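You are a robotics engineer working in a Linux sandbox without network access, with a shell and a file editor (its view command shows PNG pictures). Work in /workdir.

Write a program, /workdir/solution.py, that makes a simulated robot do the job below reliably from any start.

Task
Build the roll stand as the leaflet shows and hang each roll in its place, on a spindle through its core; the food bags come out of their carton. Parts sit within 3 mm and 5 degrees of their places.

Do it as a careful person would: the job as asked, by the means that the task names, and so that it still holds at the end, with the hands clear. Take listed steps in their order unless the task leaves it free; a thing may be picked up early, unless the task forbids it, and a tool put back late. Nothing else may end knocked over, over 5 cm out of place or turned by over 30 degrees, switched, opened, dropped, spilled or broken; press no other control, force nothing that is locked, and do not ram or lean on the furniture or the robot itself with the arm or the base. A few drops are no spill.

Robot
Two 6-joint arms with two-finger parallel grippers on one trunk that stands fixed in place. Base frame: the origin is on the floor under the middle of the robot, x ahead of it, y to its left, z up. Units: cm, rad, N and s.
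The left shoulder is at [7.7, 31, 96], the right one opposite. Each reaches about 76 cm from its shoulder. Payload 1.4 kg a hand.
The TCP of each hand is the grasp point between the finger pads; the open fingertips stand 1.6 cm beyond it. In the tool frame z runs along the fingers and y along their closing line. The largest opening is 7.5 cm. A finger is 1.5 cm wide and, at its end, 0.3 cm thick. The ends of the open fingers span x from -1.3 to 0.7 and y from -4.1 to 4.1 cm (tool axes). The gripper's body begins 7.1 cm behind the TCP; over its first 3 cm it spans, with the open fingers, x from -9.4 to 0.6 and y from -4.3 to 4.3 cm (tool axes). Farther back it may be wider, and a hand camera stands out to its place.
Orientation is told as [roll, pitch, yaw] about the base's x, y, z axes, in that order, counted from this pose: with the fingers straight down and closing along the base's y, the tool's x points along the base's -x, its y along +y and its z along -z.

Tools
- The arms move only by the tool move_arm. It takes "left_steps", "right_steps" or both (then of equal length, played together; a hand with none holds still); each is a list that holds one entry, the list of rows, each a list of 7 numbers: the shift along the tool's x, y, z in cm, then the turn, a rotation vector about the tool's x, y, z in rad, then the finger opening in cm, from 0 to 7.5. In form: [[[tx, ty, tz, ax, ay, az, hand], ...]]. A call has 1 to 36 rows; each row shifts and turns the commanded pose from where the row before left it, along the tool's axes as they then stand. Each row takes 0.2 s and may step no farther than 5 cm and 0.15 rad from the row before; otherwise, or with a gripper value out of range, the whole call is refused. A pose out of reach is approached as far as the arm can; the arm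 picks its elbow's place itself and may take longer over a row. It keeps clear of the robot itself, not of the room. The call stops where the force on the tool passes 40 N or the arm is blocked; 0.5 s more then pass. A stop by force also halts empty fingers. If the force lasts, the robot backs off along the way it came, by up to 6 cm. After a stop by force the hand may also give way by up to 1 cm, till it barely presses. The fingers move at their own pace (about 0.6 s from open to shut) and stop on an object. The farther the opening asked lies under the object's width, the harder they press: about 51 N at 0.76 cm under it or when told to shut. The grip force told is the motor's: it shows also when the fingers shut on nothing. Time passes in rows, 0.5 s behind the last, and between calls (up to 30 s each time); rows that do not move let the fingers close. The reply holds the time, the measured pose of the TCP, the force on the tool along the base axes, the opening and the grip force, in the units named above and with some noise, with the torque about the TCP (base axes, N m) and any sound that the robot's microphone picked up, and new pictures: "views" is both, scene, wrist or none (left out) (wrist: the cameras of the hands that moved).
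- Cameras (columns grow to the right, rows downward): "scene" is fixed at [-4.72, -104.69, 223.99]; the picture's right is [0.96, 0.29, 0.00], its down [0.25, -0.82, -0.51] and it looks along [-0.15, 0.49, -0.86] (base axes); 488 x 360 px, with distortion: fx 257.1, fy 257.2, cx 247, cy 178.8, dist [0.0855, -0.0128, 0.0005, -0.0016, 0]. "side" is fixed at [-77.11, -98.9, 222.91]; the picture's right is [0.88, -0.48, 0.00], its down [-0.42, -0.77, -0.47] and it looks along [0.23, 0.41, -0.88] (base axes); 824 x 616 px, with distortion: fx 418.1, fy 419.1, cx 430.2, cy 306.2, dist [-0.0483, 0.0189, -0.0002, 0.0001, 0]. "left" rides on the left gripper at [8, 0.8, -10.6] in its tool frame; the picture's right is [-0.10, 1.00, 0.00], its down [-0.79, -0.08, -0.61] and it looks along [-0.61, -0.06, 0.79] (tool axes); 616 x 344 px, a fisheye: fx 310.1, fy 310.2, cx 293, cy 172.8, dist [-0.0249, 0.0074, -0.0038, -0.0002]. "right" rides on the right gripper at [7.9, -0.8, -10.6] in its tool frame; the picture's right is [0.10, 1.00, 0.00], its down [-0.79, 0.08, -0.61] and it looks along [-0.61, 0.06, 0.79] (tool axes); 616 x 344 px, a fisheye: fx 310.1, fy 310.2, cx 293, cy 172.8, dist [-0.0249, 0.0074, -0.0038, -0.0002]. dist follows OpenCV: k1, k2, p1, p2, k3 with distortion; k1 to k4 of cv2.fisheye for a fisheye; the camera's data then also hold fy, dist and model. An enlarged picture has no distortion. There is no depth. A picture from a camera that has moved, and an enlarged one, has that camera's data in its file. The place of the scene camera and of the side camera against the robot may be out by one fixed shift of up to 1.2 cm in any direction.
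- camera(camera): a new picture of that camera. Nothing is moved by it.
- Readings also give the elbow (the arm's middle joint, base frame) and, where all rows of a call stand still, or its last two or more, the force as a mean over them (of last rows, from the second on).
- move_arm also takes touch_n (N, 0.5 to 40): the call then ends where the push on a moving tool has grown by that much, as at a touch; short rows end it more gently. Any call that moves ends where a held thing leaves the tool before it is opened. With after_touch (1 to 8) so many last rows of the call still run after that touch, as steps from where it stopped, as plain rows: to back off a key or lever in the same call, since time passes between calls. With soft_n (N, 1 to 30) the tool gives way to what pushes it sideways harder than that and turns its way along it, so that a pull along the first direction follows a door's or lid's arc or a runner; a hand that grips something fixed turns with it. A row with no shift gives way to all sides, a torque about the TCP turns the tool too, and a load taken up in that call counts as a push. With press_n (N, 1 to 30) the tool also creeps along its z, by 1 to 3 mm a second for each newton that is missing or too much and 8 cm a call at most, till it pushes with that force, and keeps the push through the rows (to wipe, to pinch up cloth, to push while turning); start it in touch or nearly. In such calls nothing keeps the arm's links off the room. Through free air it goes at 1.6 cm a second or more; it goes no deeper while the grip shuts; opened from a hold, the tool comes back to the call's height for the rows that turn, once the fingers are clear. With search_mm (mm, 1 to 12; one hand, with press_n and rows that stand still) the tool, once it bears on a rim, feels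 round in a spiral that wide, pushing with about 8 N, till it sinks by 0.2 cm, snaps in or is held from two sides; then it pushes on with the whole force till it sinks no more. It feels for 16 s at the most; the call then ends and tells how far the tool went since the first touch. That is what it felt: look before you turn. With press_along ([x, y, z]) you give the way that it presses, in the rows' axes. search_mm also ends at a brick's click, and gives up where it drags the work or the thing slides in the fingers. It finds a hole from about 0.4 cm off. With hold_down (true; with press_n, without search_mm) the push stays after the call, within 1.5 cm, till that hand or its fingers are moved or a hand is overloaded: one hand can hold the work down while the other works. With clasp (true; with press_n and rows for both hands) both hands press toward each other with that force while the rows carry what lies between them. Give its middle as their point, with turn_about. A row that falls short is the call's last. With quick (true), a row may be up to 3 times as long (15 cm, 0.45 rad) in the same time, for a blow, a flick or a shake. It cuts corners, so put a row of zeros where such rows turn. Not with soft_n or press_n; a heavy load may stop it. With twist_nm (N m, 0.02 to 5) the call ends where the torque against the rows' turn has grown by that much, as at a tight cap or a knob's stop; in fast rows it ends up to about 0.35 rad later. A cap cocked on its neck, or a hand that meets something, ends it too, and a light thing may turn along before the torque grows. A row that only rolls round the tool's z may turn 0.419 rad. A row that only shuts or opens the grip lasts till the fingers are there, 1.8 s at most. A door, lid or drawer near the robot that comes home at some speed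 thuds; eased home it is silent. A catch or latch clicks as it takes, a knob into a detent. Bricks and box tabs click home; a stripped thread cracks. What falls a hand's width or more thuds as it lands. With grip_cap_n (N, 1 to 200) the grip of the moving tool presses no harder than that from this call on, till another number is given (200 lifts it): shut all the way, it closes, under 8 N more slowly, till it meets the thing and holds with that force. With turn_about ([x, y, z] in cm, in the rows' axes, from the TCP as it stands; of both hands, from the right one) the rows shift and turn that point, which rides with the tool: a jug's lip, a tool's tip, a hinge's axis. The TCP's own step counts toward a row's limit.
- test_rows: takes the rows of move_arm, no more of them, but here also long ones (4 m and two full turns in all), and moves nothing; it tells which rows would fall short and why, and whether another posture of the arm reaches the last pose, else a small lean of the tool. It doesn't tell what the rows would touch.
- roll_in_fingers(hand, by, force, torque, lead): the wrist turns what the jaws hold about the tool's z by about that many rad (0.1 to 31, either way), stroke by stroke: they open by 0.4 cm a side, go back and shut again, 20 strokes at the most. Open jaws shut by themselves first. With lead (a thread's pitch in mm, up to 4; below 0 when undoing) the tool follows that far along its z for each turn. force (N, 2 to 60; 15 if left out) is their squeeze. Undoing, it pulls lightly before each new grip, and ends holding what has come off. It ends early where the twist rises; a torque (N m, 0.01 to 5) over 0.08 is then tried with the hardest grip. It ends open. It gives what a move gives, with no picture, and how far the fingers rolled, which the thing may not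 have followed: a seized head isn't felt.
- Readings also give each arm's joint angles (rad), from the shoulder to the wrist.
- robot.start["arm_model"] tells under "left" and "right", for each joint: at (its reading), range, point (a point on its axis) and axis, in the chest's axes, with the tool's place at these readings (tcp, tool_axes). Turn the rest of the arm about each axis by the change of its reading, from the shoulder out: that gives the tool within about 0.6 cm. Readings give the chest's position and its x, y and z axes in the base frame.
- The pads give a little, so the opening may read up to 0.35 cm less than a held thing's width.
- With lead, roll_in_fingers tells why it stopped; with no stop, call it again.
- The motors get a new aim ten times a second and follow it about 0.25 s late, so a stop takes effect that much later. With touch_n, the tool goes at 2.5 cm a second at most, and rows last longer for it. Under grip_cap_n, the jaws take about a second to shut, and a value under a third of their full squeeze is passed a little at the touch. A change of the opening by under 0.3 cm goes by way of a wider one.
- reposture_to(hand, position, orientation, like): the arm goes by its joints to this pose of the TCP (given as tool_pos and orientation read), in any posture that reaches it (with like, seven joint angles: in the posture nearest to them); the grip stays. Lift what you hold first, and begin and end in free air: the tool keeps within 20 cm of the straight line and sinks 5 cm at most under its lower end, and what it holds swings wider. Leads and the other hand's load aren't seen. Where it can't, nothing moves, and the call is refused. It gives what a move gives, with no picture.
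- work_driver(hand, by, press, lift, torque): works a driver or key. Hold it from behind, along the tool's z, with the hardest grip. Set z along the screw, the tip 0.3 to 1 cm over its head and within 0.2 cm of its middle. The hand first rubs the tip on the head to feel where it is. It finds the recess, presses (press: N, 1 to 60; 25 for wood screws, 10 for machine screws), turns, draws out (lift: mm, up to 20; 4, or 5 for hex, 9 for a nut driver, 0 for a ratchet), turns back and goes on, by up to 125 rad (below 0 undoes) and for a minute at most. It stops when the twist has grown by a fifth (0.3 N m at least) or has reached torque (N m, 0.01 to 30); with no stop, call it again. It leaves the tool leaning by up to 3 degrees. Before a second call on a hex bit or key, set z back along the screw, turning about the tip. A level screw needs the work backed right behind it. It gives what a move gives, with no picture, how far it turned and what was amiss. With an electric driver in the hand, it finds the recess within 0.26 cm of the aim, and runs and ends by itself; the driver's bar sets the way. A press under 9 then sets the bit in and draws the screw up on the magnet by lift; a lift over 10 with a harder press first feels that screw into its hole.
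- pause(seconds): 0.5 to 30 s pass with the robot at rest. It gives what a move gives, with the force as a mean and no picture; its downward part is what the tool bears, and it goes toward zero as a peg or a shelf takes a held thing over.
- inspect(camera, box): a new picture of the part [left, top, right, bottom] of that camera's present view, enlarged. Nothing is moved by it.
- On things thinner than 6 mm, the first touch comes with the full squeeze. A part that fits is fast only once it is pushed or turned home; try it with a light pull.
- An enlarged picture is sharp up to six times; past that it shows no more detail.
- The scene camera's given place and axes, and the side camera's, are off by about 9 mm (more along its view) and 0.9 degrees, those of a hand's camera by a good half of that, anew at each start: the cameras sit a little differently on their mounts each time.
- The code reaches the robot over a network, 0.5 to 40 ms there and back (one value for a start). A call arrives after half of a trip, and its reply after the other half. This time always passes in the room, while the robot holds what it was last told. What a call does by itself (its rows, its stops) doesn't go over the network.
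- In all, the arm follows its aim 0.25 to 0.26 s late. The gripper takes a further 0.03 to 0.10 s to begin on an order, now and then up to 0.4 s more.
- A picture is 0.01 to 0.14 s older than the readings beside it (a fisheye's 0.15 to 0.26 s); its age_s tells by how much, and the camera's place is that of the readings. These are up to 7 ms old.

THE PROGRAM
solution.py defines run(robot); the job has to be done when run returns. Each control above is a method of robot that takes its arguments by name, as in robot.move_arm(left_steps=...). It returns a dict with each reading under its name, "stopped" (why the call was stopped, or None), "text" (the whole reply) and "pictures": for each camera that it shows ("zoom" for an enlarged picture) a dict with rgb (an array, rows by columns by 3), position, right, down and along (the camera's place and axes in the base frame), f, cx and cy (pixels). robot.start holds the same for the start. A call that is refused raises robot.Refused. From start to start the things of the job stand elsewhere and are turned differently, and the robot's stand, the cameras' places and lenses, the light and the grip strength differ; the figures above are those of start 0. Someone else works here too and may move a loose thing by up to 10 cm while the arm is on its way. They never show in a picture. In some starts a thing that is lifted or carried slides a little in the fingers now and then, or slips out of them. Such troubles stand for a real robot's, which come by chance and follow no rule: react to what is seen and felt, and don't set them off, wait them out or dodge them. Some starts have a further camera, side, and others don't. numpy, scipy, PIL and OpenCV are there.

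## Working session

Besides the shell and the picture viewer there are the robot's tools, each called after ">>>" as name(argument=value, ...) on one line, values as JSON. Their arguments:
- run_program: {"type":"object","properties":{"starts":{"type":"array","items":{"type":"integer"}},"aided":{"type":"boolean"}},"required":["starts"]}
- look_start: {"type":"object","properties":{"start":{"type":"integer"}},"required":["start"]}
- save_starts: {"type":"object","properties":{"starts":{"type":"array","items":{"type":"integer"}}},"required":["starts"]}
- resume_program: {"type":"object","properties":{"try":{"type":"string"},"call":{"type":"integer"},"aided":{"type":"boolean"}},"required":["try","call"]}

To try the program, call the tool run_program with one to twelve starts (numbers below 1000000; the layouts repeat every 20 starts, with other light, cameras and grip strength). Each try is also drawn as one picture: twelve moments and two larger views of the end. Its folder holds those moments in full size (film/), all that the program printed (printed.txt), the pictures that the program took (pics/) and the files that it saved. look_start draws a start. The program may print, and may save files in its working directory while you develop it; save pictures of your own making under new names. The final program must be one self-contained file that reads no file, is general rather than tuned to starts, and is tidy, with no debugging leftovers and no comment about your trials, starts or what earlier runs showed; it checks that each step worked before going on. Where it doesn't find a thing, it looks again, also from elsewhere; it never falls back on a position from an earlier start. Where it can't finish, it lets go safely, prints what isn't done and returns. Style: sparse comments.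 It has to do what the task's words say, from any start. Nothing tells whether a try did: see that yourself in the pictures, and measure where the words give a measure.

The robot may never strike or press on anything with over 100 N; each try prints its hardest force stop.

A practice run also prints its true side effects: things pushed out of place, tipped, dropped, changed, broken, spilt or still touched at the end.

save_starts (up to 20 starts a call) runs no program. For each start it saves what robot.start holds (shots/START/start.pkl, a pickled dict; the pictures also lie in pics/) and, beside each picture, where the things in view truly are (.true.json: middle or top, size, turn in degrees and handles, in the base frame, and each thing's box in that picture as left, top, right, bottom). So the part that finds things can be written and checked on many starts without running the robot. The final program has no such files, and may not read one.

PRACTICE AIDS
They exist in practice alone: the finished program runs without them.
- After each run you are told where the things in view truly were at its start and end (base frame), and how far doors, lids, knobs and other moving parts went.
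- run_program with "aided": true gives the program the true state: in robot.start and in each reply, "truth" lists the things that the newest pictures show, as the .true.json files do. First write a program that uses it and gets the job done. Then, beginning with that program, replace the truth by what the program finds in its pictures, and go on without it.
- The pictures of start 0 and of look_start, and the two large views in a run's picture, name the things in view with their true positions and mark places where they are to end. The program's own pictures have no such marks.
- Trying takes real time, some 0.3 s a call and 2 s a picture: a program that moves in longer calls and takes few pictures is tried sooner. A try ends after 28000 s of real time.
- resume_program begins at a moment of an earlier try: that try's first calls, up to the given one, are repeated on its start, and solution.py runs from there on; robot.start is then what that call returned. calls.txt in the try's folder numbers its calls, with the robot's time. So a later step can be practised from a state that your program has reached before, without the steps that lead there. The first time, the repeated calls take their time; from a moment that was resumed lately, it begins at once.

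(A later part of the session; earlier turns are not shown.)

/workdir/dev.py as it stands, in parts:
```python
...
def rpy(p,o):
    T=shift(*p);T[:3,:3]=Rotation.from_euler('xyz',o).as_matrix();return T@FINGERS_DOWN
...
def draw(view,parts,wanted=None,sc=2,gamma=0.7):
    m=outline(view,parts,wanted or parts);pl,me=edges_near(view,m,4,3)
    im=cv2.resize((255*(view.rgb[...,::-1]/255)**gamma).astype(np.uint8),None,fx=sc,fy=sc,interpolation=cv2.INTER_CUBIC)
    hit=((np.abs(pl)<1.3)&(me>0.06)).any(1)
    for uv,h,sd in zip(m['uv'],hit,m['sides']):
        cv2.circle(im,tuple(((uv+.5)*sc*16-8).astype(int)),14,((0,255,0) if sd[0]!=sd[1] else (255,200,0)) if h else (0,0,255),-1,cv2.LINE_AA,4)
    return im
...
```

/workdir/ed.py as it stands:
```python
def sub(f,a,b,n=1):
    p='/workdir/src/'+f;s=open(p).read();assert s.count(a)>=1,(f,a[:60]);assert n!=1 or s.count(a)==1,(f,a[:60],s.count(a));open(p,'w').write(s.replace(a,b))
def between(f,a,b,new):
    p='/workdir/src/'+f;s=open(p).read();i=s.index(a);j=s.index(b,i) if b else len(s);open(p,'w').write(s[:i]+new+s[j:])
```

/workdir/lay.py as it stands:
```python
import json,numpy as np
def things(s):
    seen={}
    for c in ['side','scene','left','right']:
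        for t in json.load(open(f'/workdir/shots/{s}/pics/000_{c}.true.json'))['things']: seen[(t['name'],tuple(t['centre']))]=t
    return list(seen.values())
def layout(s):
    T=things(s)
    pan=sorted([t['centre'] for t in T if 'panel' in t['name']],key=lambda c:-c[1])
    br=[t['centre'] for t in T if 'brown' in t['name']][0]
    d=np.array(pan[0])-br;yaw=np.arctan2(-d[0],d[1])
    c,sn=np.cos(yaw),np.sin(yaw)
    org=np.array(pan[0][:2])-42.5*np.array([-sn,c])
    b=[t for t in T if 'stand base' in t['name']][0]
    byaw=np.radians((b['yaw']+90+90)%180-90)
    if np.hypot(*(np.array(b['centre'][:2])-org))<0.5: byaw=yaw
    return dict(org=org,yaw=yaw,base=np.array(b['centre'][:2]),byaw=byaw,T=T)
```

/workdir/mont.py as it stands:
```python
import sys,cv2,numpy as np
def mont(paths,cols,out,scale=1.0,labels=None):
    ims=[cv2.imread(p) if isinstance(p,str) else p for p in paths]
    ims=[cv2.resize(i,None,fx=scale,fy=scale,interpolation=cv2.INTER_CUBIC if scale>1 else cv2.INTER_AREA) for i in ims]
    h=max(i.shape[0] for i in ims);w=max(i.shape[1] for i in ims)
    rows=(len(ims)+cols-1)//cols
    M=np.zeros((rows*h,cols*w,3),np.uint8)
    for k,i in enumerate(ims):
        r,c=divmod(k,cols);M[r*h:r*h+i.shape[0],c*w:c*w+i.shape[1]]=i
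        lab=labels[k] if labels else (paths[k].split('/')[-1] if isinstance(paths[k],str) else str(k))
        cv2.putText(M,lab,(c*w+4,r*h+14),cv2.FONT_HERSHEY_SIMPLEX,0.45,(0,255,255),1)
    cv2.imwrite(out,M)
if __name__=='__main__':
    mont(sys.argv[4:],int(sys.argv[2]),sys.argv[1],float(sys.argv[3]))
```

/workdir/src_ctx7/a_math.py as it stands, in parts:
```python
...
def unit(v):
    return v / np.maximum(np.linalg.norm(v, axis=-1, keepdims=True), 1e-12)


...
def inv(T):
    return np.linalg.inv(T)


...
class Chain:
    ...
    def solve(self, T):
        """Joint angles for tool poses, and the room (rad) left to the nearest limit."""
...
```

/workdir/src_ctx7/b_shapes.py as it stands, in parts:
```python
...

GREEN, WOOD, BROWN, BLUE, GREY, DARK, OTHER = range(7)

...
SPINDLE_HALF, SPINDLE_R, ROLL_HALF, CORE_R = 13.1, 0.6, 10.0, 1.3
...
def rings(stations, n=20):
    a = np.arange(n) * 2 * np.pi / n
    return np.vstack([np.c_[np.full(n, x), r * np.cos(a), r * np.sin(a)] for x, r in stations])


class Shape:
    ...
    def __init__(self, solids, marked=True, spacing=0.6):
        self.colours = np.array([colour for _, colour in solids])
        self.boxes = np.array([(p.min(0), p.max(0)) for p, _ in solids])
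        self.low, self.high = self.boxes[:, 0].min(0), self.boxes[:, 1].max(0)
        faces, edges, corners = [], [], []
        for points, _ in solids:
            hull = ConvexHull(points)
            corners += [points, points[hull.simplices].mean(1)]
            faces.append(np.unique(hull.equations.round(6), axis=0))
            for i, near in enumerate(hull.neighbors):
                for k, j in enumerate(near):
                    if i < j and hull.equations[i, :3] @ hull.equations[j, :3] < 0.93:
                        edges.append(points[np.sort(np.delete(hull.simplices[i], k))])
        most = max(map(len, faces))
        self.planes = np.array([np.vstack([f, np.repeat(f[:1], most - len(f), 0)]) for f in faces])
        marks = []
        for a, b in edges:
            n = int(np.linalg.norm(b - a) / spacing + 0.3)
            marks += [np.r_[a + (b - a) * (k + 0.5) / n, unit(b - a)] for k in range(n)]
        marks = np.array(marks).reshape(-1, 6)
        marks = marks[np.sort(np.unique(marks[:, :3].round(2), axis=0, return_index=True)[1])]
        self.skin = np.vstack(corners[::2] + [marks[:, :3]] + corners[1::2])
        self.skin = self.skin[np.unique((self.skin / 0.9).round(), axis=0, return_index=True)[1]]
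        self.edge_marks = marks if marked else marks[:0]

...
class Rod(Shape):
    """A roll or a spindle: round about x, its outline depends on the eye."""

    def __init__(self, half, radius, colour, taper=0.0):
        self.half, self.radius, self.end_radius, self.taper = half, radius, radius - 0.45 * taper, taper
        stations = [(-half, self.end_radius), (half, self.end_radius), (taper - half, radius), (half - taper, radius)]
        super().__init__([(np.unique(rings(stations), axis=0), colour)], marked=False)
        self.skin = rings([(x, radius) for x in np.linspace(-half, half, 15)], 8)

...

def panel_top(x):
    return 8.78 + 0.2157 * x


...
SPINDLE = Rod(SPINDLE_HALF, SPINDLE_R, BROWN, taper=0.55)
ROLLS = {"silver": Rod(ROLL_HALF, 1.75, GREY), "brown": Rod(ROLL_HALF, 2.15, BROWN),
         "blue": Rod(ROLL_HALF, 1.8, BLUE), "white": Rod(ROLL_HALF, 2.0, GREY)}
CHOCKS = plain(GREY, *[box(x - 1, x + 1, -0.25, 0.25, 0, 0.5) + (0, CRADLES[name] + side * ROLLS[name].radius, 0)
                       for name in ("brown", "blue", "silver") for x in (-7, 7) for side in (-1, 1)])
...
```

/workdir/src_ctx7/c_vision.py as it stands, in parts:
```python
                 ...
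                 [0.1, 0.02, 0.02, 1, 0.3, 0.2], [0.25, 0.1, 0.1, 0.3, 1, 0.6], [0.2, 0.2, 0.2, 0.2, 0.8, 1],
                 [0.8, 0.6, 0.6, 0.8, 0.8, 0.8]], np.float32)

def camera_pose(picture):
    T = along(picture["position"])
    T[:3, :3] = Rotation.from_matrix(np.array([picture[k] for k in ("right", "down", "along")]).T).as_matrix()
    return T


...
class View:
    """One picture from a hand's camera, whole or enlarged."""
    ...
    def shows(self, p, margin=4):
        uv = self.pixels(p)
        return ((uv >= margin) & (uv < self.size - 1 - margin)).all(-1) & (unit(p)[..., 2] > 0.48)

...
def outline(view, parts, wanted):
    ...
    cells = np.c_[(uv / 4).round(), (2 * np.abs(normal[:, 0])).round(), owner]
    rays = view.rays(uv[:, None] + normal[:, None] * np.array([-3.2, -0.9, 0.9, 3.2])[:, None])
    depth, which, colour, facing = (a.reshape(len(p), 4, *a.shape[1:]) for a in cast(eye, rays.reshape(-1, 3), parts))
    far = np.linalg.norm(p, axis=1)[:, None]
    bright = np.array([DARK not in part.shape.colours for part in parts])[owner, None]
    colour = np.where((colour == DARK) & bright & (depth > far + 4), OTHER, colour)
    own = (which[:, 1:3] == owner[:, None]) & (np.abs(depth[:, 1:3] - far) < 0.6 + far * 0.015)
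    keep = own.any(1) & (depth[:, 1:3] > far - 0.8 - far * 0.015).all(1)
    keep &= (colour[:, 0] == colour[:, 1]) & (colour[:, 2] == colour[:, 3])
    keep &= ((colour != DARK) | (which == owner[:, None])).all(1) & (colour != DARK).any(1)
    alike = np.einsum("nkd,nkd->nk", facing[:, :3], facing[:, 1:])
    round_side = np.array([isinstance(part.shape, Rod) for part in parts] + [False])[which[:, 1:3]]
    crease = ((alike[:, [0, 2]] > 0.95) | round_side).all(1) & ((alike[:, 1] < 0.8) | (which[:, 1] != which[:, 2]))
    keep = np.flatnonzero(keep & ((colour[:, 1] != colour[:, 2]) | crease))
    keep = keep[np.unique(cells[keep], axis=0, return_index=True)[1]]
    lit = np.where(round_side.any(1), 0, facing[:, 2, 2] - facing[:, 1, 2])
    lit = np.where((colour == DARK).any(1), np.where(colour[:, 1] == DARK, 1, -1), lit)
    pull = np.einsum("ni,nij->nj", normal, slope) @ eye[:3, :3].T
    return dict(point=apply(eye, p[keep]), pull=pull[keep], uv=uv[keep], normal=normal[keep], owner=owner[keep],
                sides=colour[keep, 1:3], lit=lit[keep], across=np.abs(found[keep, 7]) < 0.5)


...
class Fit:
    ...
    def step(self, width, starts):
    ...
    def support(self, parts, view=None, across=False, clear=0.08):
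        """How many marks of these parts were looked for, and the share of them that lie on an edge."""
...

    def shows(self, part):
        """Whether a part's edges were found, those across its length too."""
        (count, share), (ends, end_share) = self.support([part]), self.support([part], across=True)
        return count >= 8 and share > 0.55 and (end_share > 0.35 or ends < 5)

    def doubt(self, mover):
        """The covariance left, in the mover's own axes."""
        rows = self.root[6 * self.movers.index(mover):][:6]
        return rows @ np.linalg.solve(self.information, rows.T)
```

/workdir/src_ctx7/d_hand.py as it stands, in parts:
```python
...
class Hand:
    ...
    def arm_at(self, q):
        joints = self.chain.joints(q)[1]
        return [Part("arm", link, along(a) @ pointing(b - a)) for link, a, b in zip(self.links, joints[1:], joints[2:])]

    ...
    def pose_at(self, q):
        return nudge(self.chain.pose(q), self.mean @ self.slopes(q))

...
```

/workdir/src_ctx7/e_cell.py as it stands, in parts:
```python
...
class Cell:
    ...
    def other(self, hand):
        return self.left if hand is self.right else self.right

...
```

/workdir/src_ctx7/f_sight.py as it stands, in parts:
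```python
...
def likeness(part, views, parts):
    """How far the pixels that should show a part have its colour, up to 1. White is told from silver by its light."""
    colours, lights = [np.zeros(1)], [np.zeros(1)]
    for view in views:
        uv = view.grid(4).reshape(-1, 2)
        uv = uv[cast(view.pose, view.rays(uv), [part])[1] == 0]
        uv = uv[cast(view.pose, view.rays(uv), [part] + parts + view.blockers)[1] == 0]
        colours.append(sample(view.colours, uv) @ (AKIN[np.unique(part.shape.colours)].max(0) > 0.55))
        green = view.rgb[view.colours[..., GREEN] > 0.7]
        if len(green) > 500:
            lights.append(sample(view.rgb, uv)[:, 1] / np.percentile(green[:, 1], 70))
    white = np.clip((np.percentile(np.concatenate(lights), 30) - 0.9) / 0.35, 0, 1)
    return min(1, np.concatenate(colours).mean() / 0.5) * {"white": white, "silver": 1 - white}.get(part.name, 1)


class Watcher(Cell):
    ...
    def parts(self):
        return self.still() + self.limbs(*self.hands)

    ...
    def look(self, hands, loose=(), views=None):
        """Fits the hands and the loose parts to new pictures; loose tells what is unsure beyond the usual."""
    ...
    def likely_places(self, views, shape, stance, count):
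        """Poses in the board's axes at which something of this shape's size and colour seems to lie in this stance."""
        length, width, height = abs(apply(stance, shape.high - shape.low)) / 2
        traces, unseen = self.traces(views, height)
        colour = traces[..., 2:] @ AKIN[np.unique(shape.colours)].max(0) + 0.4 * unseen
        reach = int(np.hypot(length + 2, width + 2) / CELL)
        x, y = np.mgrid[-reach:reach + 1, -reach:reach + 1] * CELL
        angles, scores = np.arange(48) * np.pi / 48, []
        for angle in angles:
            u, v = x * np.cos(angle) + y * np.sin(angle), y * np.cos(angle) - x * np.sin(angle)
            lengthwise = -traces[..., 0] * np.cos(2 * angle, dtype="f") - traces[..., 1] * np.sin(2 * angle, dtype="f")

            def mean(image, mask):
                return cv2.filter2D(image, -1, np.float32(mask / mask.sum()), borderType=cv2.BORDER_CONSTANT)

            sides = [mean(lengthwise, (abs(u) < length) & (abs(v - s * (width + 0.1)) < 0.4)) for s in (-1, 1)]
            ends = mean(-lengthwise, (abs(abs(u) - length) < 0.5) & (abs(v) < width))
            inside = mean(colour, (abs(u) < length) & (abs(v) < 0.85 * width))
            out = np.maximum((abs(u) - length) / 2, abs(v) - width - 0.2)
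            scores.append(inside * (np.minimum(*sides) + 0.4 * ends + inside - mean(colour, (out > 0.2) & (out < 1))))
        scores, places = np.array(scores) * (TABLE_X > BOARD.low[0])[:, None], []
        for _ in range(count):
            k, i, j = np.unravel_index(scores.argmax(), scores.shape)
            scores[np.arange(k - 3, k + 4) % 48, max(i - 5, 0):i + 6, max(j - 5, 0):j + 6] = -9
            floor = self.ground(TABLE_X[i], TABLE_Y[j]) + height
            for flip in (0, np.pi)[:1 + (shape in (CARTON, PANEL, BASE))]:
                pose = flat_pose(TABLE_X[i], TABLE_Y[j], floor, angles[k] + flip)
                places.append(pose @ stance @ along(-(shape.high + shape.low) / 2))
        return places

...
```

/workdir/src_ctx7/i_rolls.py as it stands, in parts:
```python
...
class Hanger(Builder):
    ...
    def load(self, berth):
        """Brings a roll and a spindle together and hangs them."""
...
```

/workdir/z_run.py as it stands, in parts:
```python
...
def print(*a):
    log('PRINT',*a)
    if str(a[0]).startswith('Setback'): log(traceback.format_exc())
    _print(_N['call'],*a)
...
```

View /workdir/v/a.png

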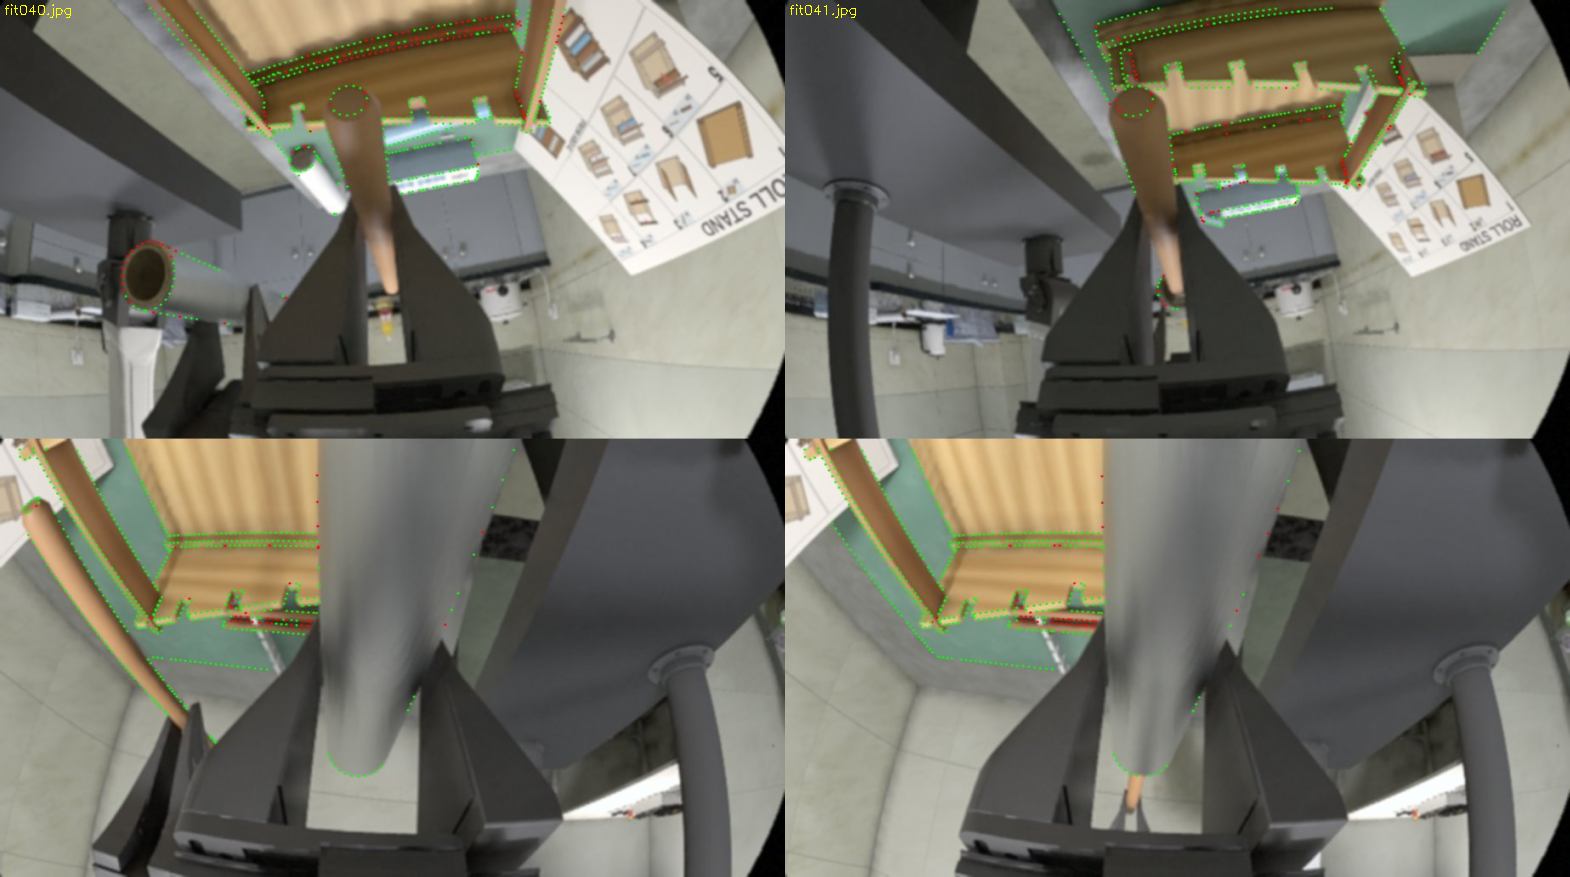

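```bash
cd /workdir && for s in 2 5 8 9 10 14 16 19; do python3 lg.py 023_start$s 1 | grep -B5 -A0 -E "PRINT.*slipped" | cut -c1-150; python3 lg.py 023_start$s 0 | grep -A4 -E "PRINT.*slipped" | grep FOUND; done
```

```text
211 line_up brown (-12.3,0,0.4|180,29,180) 26.10
211 go left (20,27,92.8|-154,26,128)
212 reply stopped in row 22 (left hand): the held thing left the tool; the commanded pose is now the measured one ['heard: thud', 'stopped in row 22 (
212 forget spindle
212 !! go the spindle slipped out of the left hand
212 PRINT Setback: the spindle slipped out of the left hand.
--
289 lift right
289 slide right (39,-23.4,80.2|-180,22,176)
290 reply stopped in row 4 (right hand): the held thing left the tool; the commanded pose is now the measured one ['stopped in row 4 (right hand): the
290 forget blue
290 !! slide the blue slipped out of the right hand
290 PRINT Setback: the blue slipped out of the right hand.
223 FOUND spindle (0,17.9,1.9|0,0,180)
298 FOUND blue (-0.6,-25.9,1.9|0,0,0)
252 lift right
252 slide right (43,-28.8,80.1|180,23,179)
253 reply stopped in row 4 (right hand): the held thing left the tool; the commanded pose is now the measured one ['stopped in row 4 (right hand): the
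253 forget blue
253 !! slide the blue slipped out of the right hand
253 PRINT Setback: the blue slipped out of the right hand.
--
278 line_up blue (-12.4,0,0.5|180,34,180) 26.10
278 go left (37.3,22.8,94.1|164,33,85)
279 reply stopped in row 9 (left hand): the held thing left the tool; the commanded pose is now the measured one ['stopped in row 9 (left hand): the h
279 forget spindle
279 !! go the spindle slipped out of the left hand
279 PRINT Setback: the spindle slipped out of the left hand.
259 FOUND blue (-0.6,-26.3,1.8|0,0,0)
294 FOUND spindle (2.6,25.1,1.8|0,0,-8)
```

```bash
cd /workdir && python3 lg.py 023_start19 0 | grep -n -E "PRINT|STEP" | tail -12 | cut -c1-120; python3 lg.py 023_start19 2 | grep -A32 -E "audit right panel" | tail -34 | cut -c1-150
```

```text
55:411 PRINT Setback: the right panel is out of place under the rails.
57:414 STEP t=998
58:414 PRINT Setback: the right panel is out of place under the rails.
60:417 STEP t=1002
61:417 PRINT Setback: the right panel is out of place under the rails.
63:420 STEP t=1005
64:420 PRINT Setback: the right panel is out of place under the rails.
66:423 STEP t=1008
67:423 PRINT Setback: the right panel is out of place under the rails.
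69:426 STEP t=1012
70:426 PRINT Setback: the right panel is out of place under the rails.
71:428 PRINT Not done: right panel.
--
397 audit right panel
398 fit78 1.2s 542:0.77 412:0.78
398 *left (0,0,-0.01|0,0,0)
398 *right (0,0,0|0,0,0)
398 *base (0.01,0,0|-0.1,0,0) 914:0.76 212:0.79
398 *panel (0,0,0|0,0,0) 1:0.00 1:0.00
398 fit79 1.1s 541:0.77 412:0.78
398 *left (0,0,-0.01|0,0,0)
398 *right (0,0,0|0,0,0)
398 *base (0.02,0,0|-0.1,0,0) 913:0.76 212:0.80
398 *panel (0.7,0.08,0|0,0.1,-0.1) 1:1.00 1:1.00
398 =TRUE panel (0,-11.2,7.7) tilt 0 h 11.8 err (-0.2,-0.1,0|-0.2)
398 =TRUE base (0,0,1.4) tilt 0 h 2.8 err (-0.2,-0.1,0.1|-0.2)
398 watch left
399 fit80 1.9s 542:0.78 415:0.77
399 *left (0,-0.01,0|0,0,0)
399 *right (0,0.01,0|0,0,0)
399 *base (0.01,0,0|0,0,0) 917:0.76 213:0.80
399 *panel (0,0,0|0,0,0) 1:0.00 1:0.00
399 fit81 1.1s 542:0.78 416:0.77
399 *left (0,0,0|0,0,0)
399 *right (0,0,0|0,0,0)
399 *base (0.01,-0.01,0|-0.1,0,0) 918:0.76 213:0.80
399 *panel (0.06,0.01,0|0,0,0) 1:1.00 1:1.00
399 =TRUE panel (0,-11.2,7.7) tilt 0 h 11.8 err (-0.2,-0.1,0|-0.2)
399 =TRUE base (0,0,1.4) tilt 0 h 2.8 err (-0.2,-0.1,0.1|-0.2)
399 watch right
399 go right (22.6,-16.6,92.3|-148,5,-154) ->  off (0.03,0.09,0.01|0,-0.2,0.1) F 1,2,1 w 5.01
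401 fit82 2.0s 613:0.82 732:0.72
401 *left (0.02,0.02,-0.02|0,0,0)
401 *right (-0.11,0.01,0.04|-0.1,-0.2,0.2)
401 *base (0,0.01,-0.01|0,0,0.1) 1260:0.77 483:0.68
401 *panel (0.03,-0.02,-0.1|0,0,-0.1) 91:0.91 50:0.87
```

```bash
cd /workdir && python3 lg.py 023_start19 1 389 412 | cut -c1-110 | grep -v "^[0-9]* fit" | head -40; python3 lg.py 023_start19 3 401 404 | grep -E "panel|spindle|fit" | cut -c1-140 | head -20; python3 mont.py v/a.png 2 0.7 runs/023_start19/fit082.jpg runs/023_start19/fit080.jpg
```

```text
== runs/023_start19/log.txt
389 audit white roll
390 STEP t=942
390 audit white roll
391 audit blue roll
392 audit brown roll
393 audit silver roll
394 audit front rail
395 audit rear rail
396 audit left panel
397 audit right panel
398 watch left
399 watch right
399 go right (22.6,-16.6,92.3|-148,5,-154) ->  off (0.03,0.09,0.01|0,-0.2,0.1) F 1,2,1 w 5.01
401 watch left
402 forget panel
402 !! audit the right panel does not sit in its place
402 PRINT Setback: the right panel does not sit in its place.
402 RECOVER 1 t=979
404 seek left base
405 find panel
405 scan
406 watch right
406 go right (35.7,-20.9,93|-168,-5,-109) ->  off (0,-0.05,0.07|0,-0.1,-0.2) F 4,4,1 w 7.52
408 FOUND panel (-0.1,-11.3,1.7|0,0,0)
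408 STEP t=991
408 PRINT Setback: the right panel is out of place under the rails.
408 RECOVER 2 t=991
410 seek left base
411 STEP t=995
411 PRINT Setback: the right panel is out of place under the rails.
411 RECOVER 3 t=995
401 fit82 2.0s 613:0.82 732:0.72
401 *panel (0.03,-0.02,-0.1|0,0,-0.1) sd (0.11,0.06,0.09|0.4,0.4,0.2) 91:0.91 50:0.87
401 fit83 1.6s 612:0.82 722:0.73
401 *panel (0.06,-0.01,-0.12|0.1,-0.1,-0.1) sd (0.14,0.14,0.1|0.9,0.5,0.3) 91:0.90 51:0.89
401 =TRUE panel (0,-11.2,7.7) tilt 0 h 11.8 err (-0.2,-0.1,0|-0.2)
402 fit84 1.9s 611:0.82 717:0.73
402 *panel (0.02,-0.03,-0.09|0,0,-0.1) sd (0.11,0.06,0.09|0.4,0.4,0.2) 90:0.89 49:0.83
402 fit85 1.5s 611:0.82 709:0.73
402 *panel (0.04,-0.01,-0.1|0.1,-0.1,-0.1) sd (0.13,0.15,0.1|1,0.5,0.3) 91:0.90 51:0.88
402 =TRUE panel (0,-11.2,7.7) tilt 0 h 11.8 err (-0.2,-0.1,0|-0.2)
402 forget panel
402 !! audit the right panel does not sit in its place
402 PRINT Setback: the right panel does not sit in its place.
```

View /workdir/v/a.png

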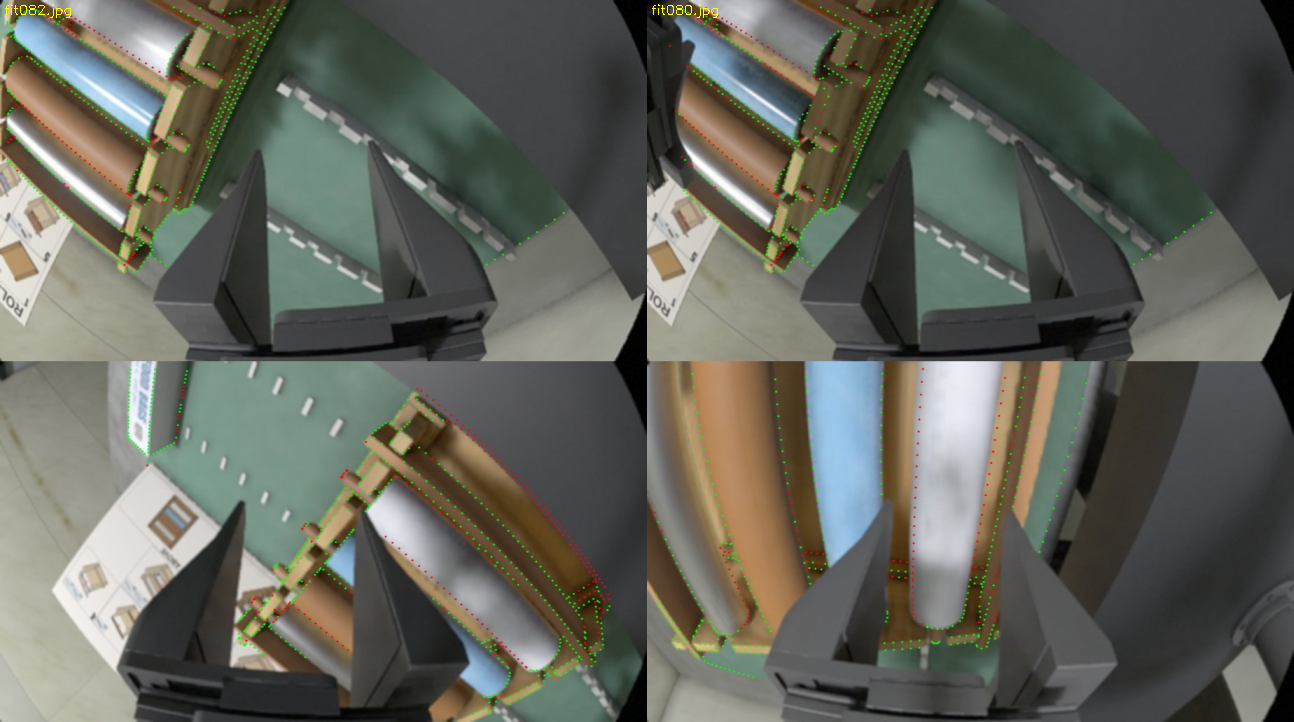

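```bash
cd /workdir && python3 - <<'E'
import json
for s in (19,10,8,4,0,16):
    seen={}
    for c in ['side','scene','left','right']:
        for t in json.load(open(f'shots/{s}/pics/000_{c}.true.json'))['things']:
            if any(k in t['name'] for k in ('white','silver','blue','brown','carton')): seen[t['name'][:14]]=t['size']
    print(s,seen)
E
python3 -c "
import cv2
a=cv2.imread('/workdir/runs/023_start19/fit080.jpg');cv2.imwrite('/workdir/v/a.png',a[516:,150:750])"
```

```text
19 {'white food bag': [20.0, 4.0, 4.0], 'blue cling fil': [20.0, 3.6, 3.6], 'brown baking p': [20.0, 4.3, 4.3], 'silver foil ro': [20.0, 3.5, 3.5], 'opened carton': [5.4, 21.5, 7.2]}
10 {'white food bag': [20.0, 4.0, 4.0], 'blue cling fil': [20.0, 3.6, 3.6], 'brown baking p': [20.0, 4.3, 4.3], 'silver foil ro': [20.0, 3.5, 3.5], 'opened carton': [5.4, 21.5, 7.2]}
8 {'white food bag': [20.0, 4.0, 4.0], 'blue cling fil': [20.0, 3.6, 3.6], 'brown baking p': [20.0, 4.3, 4.3], 'silver foil ro': [20.0, 3.5, 3.5], 'opened carton': [5.4, 21.5, 7.2]}
4 {'white food bag': [20.0, 4.0, 4.0], 'blue cling fil': [20.0, 3.6, 3.6], 'brown baking p': [20.0, 4.3, 4.3], 'silver foil ro': [20.0, 3.5, 3.5], 'opened carton': [5.4, 21.5, 7.2]}
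0 {'white food bag': [20.0, 4.0, 4.0], 'blue cling fil': [20.0, 3.6, 3.6], 'brown baking p': [20.0, 4.3, 4.3], 'silver foil ro': [20.0, 3.5, 3.5], 'opened carton': [5.4, 21.5, 7.2]}
16 {'white food bag': [20.0, 4.0, 4.0], 'blue cling fil': [20.0, 3.6, 3.6], 'brown baking p': [20.0, 4.3, 4.3], 'silver foil ro': [20.0, 3.5, 3.5], 'opened carton': [5.4, 21.5, 7.2]}
```

View /workdir/v/a.png

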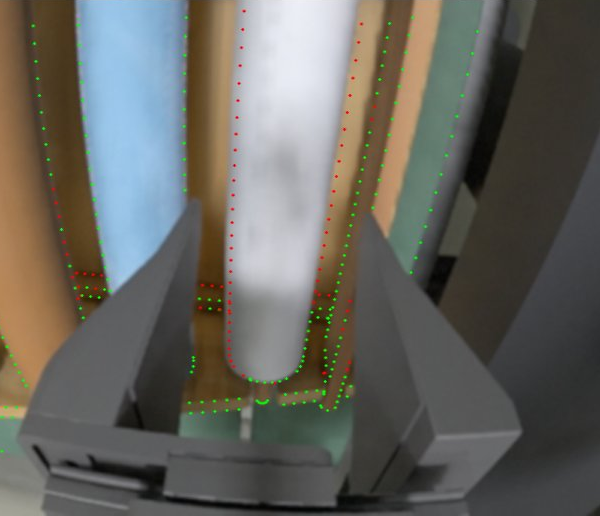

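```bash
cd /workdir && cat ed.py && python3 - <<'E'
from ed import *
f='src/b_shapes.py'
sub(f,"GREEN, WOOD, BROWN, BLUE, GREY, DARK, OTHER = range(7)","GREEN, WOOD, BROWN, BLUE, GREY, DARK, OTHER, HOLE = range(8)")
sub(f,"""        self.colours = np.array([colour for _, colour in solids])
""","""        self.colours = np.array([colour for _, colour in solids])
        self.hues = np.setdiff1d(self.colours, HOLE)
""")
between(f,"    def __init__(self, half, radius, colour, taper=0.0):","def panel_top",'''    def __init__(self, half, radius, colour, taper=0.0, bore=0.0):
        self.half, self.radius, self.taper = half, radius, taper
        ends = [(side * half, radius - 0.45 * taper) for side in (-1, 1)]
        hole = [(side * (half + 0.02), bore) for side in (-1, 1) if bore]
        body = np.unique(rings(ends + [(taper - half, radius), (half - taper, radius)]), axis=0)
        super().__init__([(body, colour)] + ([(rings(hole), HOLE)] if bore else []), marked=False)
        self.skin = rings([(x, radius) for x in np.linspace(-half, half, 15)], 8)
        self.rims = rings(ends + hole, int(8 + 12 * radius))

    def marks(self, eye):
        xs = np.linspace(-1, 1, int(self.half * 3 / min(1.0, self.radius))) * (self.half - self.taper - 0.3)
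        facing = np.arctan2(eye[2], eye[1])
        aside = np.arccos(min(1.0, self.radius / np.hypot(eye[1], eye[2])))
        sides = [np.c_[xs, np.tile(self.radius * np.array([np.cos(a), np.sin(a)]), (len(xs), 1))]
                 for a in (facing - aside, facing + aside)]
        return np.vstack(sides + [self.rims]), np.vstack([np.tile(X, (2 * len(xs), 1)), unit(np.cross(X, self.rims))])


''')
between(f,'ROLLS = {"silver"','CHOCKS =','''ROLLS = {name: Rod(ROLL_HALF, radius, colour, bore=CORE_R + 0.05) for name, radius, colour in (
    ("silver", 1.75, GREY), ("brown", 2.15, BROWN), ("blue", 1.8, BLUE), ("white", 2.0, GREY))}
''')
f='src/c_vision.py'
sub(f,"[0.8, 0.6, 0.6, 0.8, 0.8, 0.8]], np.float32)","[0.8, 0.6, 0.6, 0.8, 0.8, 0.8], [0.05, 0.7, 1, 0.05, 0.3, 1]], np.float32)")
sub(f,"""    keep &= (colour[:, 0] == colour[:, 1]) & (colour[:, 2] == colour[:, 3])
""","""    hole = (colour[:, 1:3] == HOLE).any(1, keepdims=True)
    colour = np.where(hole & (colour != HOLE) & (colour != DARK), OTHER, colour)
    keep &= (colour[:, 0] == colour[:, 1]) & (colour[:, 2] == colour[:, 3])
""")
sub(f,"""    lit = np.where((colour == DARK).any(1), np.where(colour[:, 1] == DARK, 1, -1), lit)
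""","""    dark = np.isin(colour, (DARK, HOLE))
    lit = np.where(dark.any(1), np.where(dark[:, 1], 1, -1), lit)
""")
between(f,"    def shows(self, part):","    def doubt(self, mover)",'''    def shows(self, part):
        """Whether the edges of a part and of what is fixed in it were found, those across their length too."""
        family = [part] + [other for other in self.wanted if other.holder is part and other not in self.movers]
        (count, share), (ends, end_share) = self.support(family), self.support(family, across=True)
        return count >= 8 and share > 0.55 and (end_share > 0.35 or ends < 5)

''')
f='src/f_sight.py'
sub(f,"AKIN[np.unique(part.shape.colours)]","AKIN[part.shape.hues]")
sub(f,"AKIN[np.unique(shape.colours)]","AKIN[shape.hues]")
E
grep -n "hole\|HOLE" src/c_vision.py; python3 -c "
import pickle;d=pickle.load(open('shots/0/start.pkl','rb'));print(d['pictures']['left'].keys())"; cat runs/023_start10/pics/017_right.json | head -c 600
```

```text
def sub(f,a,b,n=1):
    p='/workdir/src/'+f;s=open(p).read();assert s.count(a)>=1,(f,a[:60]);assert n!=1 or s.count(a)==1,(f,a[:60],s.count(a));open(p,'w').write(s.replace(a,b))
def between(f,a,b,new):
    p='/workdir/src/'+f;s=open(p).read();i=s.index(a);j=s.index(b,i) if b else len(s);open(p,'w').write(s[:i]+new+s[j:])
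54:    """One picture from a hand's camera, whole or enlarged."""
211:        self.root = block_diag(*[np.linalg.cholesky(cov + 1e-10 * np.eye(6)) for cov in doubts.values()])
262:        root = np.linalg.cholesky(self.cov)
dict_keys(['position', 'right', 'down', 'along', 'f', 'cx', 'cy', 'fy', 'dist', 'model', 'age_s', 'rgb'])Traceback (most recent call last):
  File "<stdin>", line 3, in <module>
  File "/workdir/ed.py", line 2, in sub
    p='/workdir/src/'+f;s=open(p).read();assert s.count(a)>=1,(f,a[:60]);assert n!=1 or s.count(a)==1,(f,a[:60],s.count(a));open(p,'w').write(s.replace(a,b))
                          ~~~~^^^
FileNotFoundError: [Errno 2] No such file or directory: '/workdir/src/src/b_shapes.py'
cat: runs/023_start10/pics/017_right.json: No such file or directory
```

```bash
cd /workdir && sed -i "s#p='/workdir/src/'+f;#p='/workdir/src/'+f.replace('src/','');#" ed.py && cat > e.py <<'E'
from ed import *
f='b_shapes.py'
sub(f,"GREEN, WOOD, BROWN, BLUE, GREY, DARK, OTHER = range(7)","GREEN, WOOD, BROWN, BLUE, GREY, DARK, OTHER, HOLE = range(8)")
sub(f,"""        self.colours = np.array([colour for _, colour in solids])
""","""        self.colours = np.array([colour for _, colour in solids])
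        self.hues = np.setdiff1d(self.colours, HOLE)
""")
between(f,"    def __init__(self, half, radius, colour, taper=0.0):","def panel_top",'''    def __init__(self, half, radius, colour, taper=0.0, bore=0.0):
        self.half, self.radius, self.taper = half, radius, taper
        ends = [(side * half, radius - 0.45 * taper) for side in (-1, 1)]
        hole = [(side * (half + 0.02), bore) for side in (-1, 1) if bore]
        body = np.unique(rings(ends + [(taper - half, radius), (half - taper, radius)]), axis=0)
        super().__init__([(body, colour)] + ([(rings(hole), HOLE)] if bore else []), marked=False)
        self.skin = rings([(x, radius) for x in np.linspace(-half, half, 15)], 8)
        self.rims = rings(ends + hole, int(8 + 12 * radius))

    def marks(self, eye):
        xs = np.linspace(-1, 1, int(self.half * 3 / min(1.0, self.radius))) * (self.half - self.taper - 0.3)
        facing = np.arctan2(eye[2], eye[1])
        aside = np.arccos(min(1.0, self.radius / np.hypot(eye[1], eye[2])))
        sides = [np.c_[xs, np.tile(self.radius * np.array([np.cos(a), np.sin(a)]), (len(xs), 1))]
                 for a in (facing - aside, facing + aside)]
        return np.vstack(sides + [self.rims]), np.vstack([np.tile(X, (2 * len(xs), 1)), unit(np.cross(X, self.rims))])


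''')
between(f,'ROLLS = {"silver"','CHOCKS =','''ROLLS = {name: Rod(ROLL_HALF, radius, colour, bore=CORE_R + 0.05) for name, radius, colour in (
    ("silver", 1.75, GREY), ("brown", 2.15, BROWN), ("blue", 1.8, BLUE), ("white", 2.0, GREY))}
''')
f='c_vision.py'
sub(f,"[0.8, 0.6, 0.6, 0.8, 0.8, 0.8]], np.float32)","[0.8, 0.6, 0.6, 0.8, 0.8, 0.8], [0.05, 0.7, 1, 0.05, 0.3, 1]], np.float32)")
sub(f,"""    keep &= (colour[:, 0] == colour[:, 1]) & (colour[:, 2] == colour[:, 3])
""","""    hole = (colour[:, 1:3] == HOLE).any(1, keepdims=True)
    colour = np.where(hole & (colour != HOLE) & (colour != DARK), OTHER, colour)
    keep &= (colour[:, 0] == colour[:, 1]) & (colour[:, 2] == colour[:, 3])
""")
sub(f,"""    lit = np.where((colour == DARK).any(1), np.where(colour[:, 1] == DARK, 1, -1), lit)
""","""    dark = np.isin(colour, (DARK, HOLE))
    lit = np.where(dark.any(1), np.where(dark[:, 1], 1, -1), lit)
""")
between(f,"    def shows(self, part):","    def doubt(self, mover)",'''    def shows(self, part):
        """Whether the edges of a part and of what is fixed in it were found, those across their length too."""
        family = [part] + [other for other in self.wanted if other.holder is part and other not in self.movers]
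        (count, share), (ends, end_share) = self.support(family), self.support(family, across=True)
        return count >= 8 and share > 0.55 and (end_share > 0.35 or ends < 5)

''')
f='f_sight.py'
sub(f,"AKIN[np.unique(part.shape.colours)]","AKIN[part.shape.hues]")
sub(f,"AKIN[np.unique(shape.colours)]","AKIN[shape.hues]")
E
python3 e.py; ls runs/023_start10/pics | sed -n 17,30p | tr '\n' ' '; ls runs/023_start10/*.pkl | xargs -n1 basename | tr '\n' ' '; head -c 700 runs/023_start10/calls.txt; cat runs/023_start10/pics/$(ls runs/023_start10/pics | grep right.json | sed -n 3p)
```

```text
012_zoom.json 012_zoom.png 013_zoom.json 013_zoom.png 018_left.json 018_left.png 030_left.json 030_left.png 030_right.json 030_right.png 033_left.json 033_left.png 033_right.json 033_right.png reloc090.pkl reloc125.pkl reloc165.pkl reloc229.pkl reloc295.pkl reloc360.pkl reloc387.pkl step010.pkl step034.pkl step061.pkl step085.pkl step121.pkl step131.pkl step135.pkl step151.pkl step216.pkl step282.pkl step346.pkl step413.pkl 1 7.1 s move_arm
2 11.4 s move_arm
3 12.1 s move_arm
4 13.4 s inspect
5 13.5 s inspect
6 17.1 s move_arm
7 19.2 s move_arm
8 20.0 s move_arm
9 21.0 s inspect
10 21.1 s inspect
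11 40.5 s move_arm
12 43.6 s move_arm
13 44.8 s move_arm
14 45.5 s move_arm
15 47.8 s move_arm
16 49.1 s move_arm
17 51.5 s move_arm
18 52.8 s move_arm
19 55.2 s move_arm
20 60.0 s move_arm
21 63.1 s move_arm
22 64.6 s move_arm
23 65.4 s move_arm
24 68.3 s move_arm
25 69.1 s move_arm
26 75.5 s move_arm
27 80.0 s move_arm
28 80.8 s move_arm
29 84.6 s move_arm
30 85.4 s move_arm
31 87.9 s move_arm
32 89.2 s move_arm
33 92.0 s move_arm
34 92.8 s move_arm
35 99.2 s move_arm
36 104.0 s move_arm
37 106.7 s move_arm
38 107.8 {"position": [32.22, -23.25, 94.08], "right": [-0.311, 0.8463, 0.4326], "down": [0.8135, 0.0018, 0.5816], "along": [0.4914, 0.5328, -0.689], "f": 310.1, "cx": 293.0, "cy": 172.8, "fy": 310.2, "dist": [-0.0249, 0.0074, -0.0038, -0.0002], "model": "fisheye", "age_s": 0.203}
```

```bash
cd /workdir && ls runs/021_start0/*.pkl | wc -l; for s in 0 1 3 4; do python3 lg.py 021_start$s 1 | grep -A4 -E "^[0-9]+ show" | grep -E "fit" | awk '{printf "%s ", $2}'; echo; done; cat t_fit.py
```

```text
10
fit71 fit72 fit77 fit78 fit84 fit85 fit94 fit95 
fit73 fit74 fit80 fit81 fit112 fit113 
fit72 fit73 fit74 fit75 
fit49 fit50 fit59 fit60 fit67 fit68 
from dev import *
import sys
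s=int(sys.argv[1]);L=pickle.load(open(f'runs/008_start{s}/cal.pkl','rb'))['log'];P=truth_parts(s);ims=[]
for i in map(int,sys.argv[2:]):
    l=L[i];h=l['h'];T=rpy(l['rd'][h+'_tool_pos'],l['rd'][h+'_orientation']);hd=H(T,inv(T)@camera_pose(l['pic']))
    t=time.time();v=View(l['pic'],hd);parts=P+hand_parts(hd,l['rd'][h+'_width']);t1=time.time()
    for _ in range(2): f=Fit([v],parts,P,{hd:spread(.7,.7,.7,2.5,2.5,2.5)}).run()
    d=offset(T,hd.pose);print(i,h,d[:3],np.degrees(d[3:]),f.support(*P),np.sqrt(np.diag(f.doubt(hd)))*[1,1,1,57,57,57],round(t1-t,2),round(time.time()-t1,2))
    ims.append(draw(v,parts,P,1.5))
mont(ims,2,'v/a.png')
```

```bash
cd /workdir && cat > t_x.py <<'E'
from dev import *
import sys
ims=[]
for p in sys.argv[1:]:
    d=load(p);c=d['cell'];v=d['views'][0]
    ims.append(draw(v,c.parts(),[t for t in c.things if t.name in ROLLS],1.3))
mont(ims,2,'v/a.png')
E
python3 t_x.py runs/023_start10/reloc{165,229,295,360}.pkl
```

```text
(no output)
```

View /workdir/v/a.png

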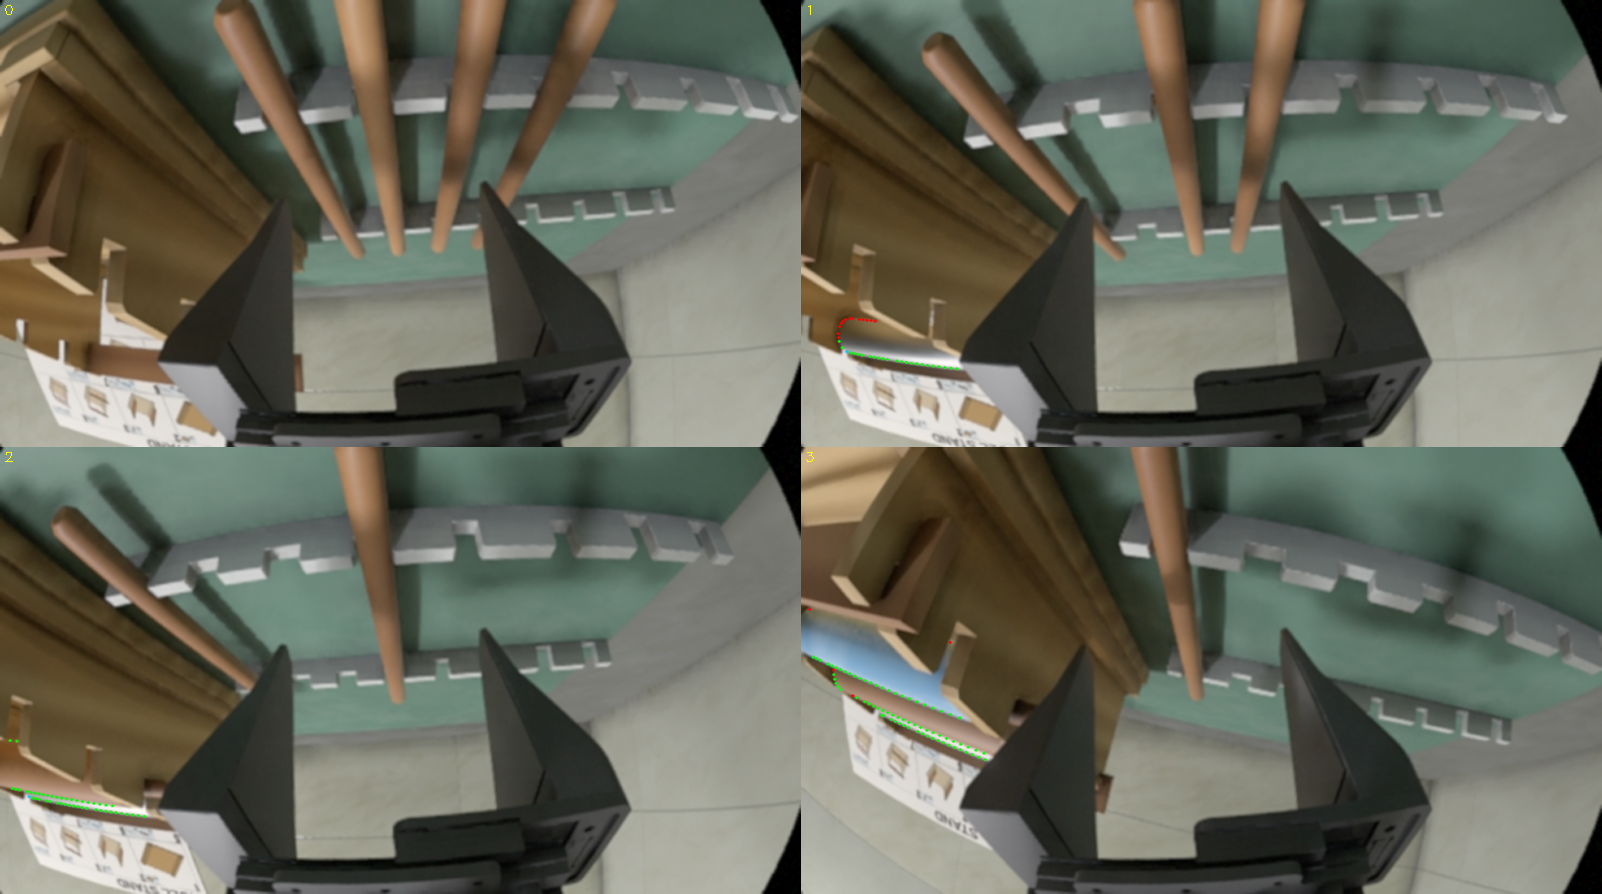

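```bash
cd /workdir && cat > t_x.py <<'E'
from dev import *
import sys
# refit a run's picture: python3 t_x.py step.pkl pic.png ...
def view_of(c,png):
    j=json.load(open(png[:-4]+'.json'));j['rgb']=cv2.imread(png)[...,::-1].copy()
    h=c.left if 'left' in png else c.right
    nominal=inv(h.reading0)@camera_pose(h.pic0) if hasattr(h,'pic0') else None
    return h,j
d=load(sys.argv[1]);c=d['cell'];st=pickle.load(open('shots/%d/start.pkl'%int(sys.argv[2]),'rb'))
ims=[]
for png in sys.argv[3:]:
    h,j=view_of(c,png)
    T0=rpy(st[h.name+'_tool_pos'],st[h.name+'_orientation']);mount=inv(T0)@camera_pose(st['pictures'][h.name])
    T=camera_pose(j)@inv(mount);h.q=h.chain.solve(T)[0];h.place=h.pose_at(h.q);h.arm=h.arm_at(h.q)
    v=View(j,h.camera,h.gains);f=c.look([h],views=[v])
    print([(t.name,f.support([t]),f.support([t],across=True)) for t in c.things if t.name in ROLLS])
    ims.append(draw(v,c.parts(),[t for t in c.things if t.name in ROLLS or t.name=='carton'],2))
mont(ims,1,'v/a.png')
E
python3 t_x.py runs/023_start10/step010.pkl 10 runs/023_start10/pics/011_right.png
```

```text
[('silver', (62, 0.6781009380947557), (28, 0.8614626609270866)), ('brown', (94, 0.8795580110497236), (41, 0.7093333333333334)), ('blue', (82, 0.9268884814220001), (29, 0.8333333333333333)), ('white', (53, 0.8145849217984551), (31, 0.6662528592372191))]
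```

View /workdir/v/a.png

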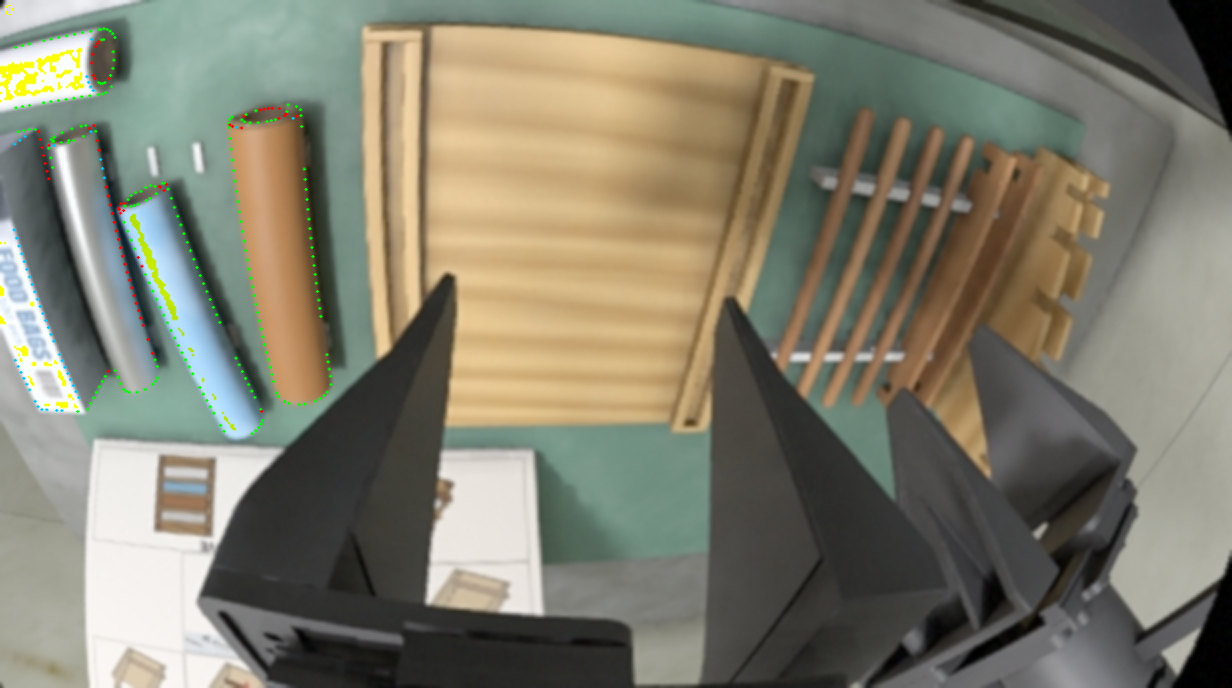

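```bash
cd /workdir && python3 - <<'E'
import cv2,numpy as np
from mont import mont
ims=[cv2.imread(f'runs/023_start{s}/fit{n:03d}.jpg')[120:480,30:390] for s,n in ((10,40),(10,48),(10,56),(10,64))]
mont(ims,4,'v/a.png',1.1)
E
```

```text
(no output)
```

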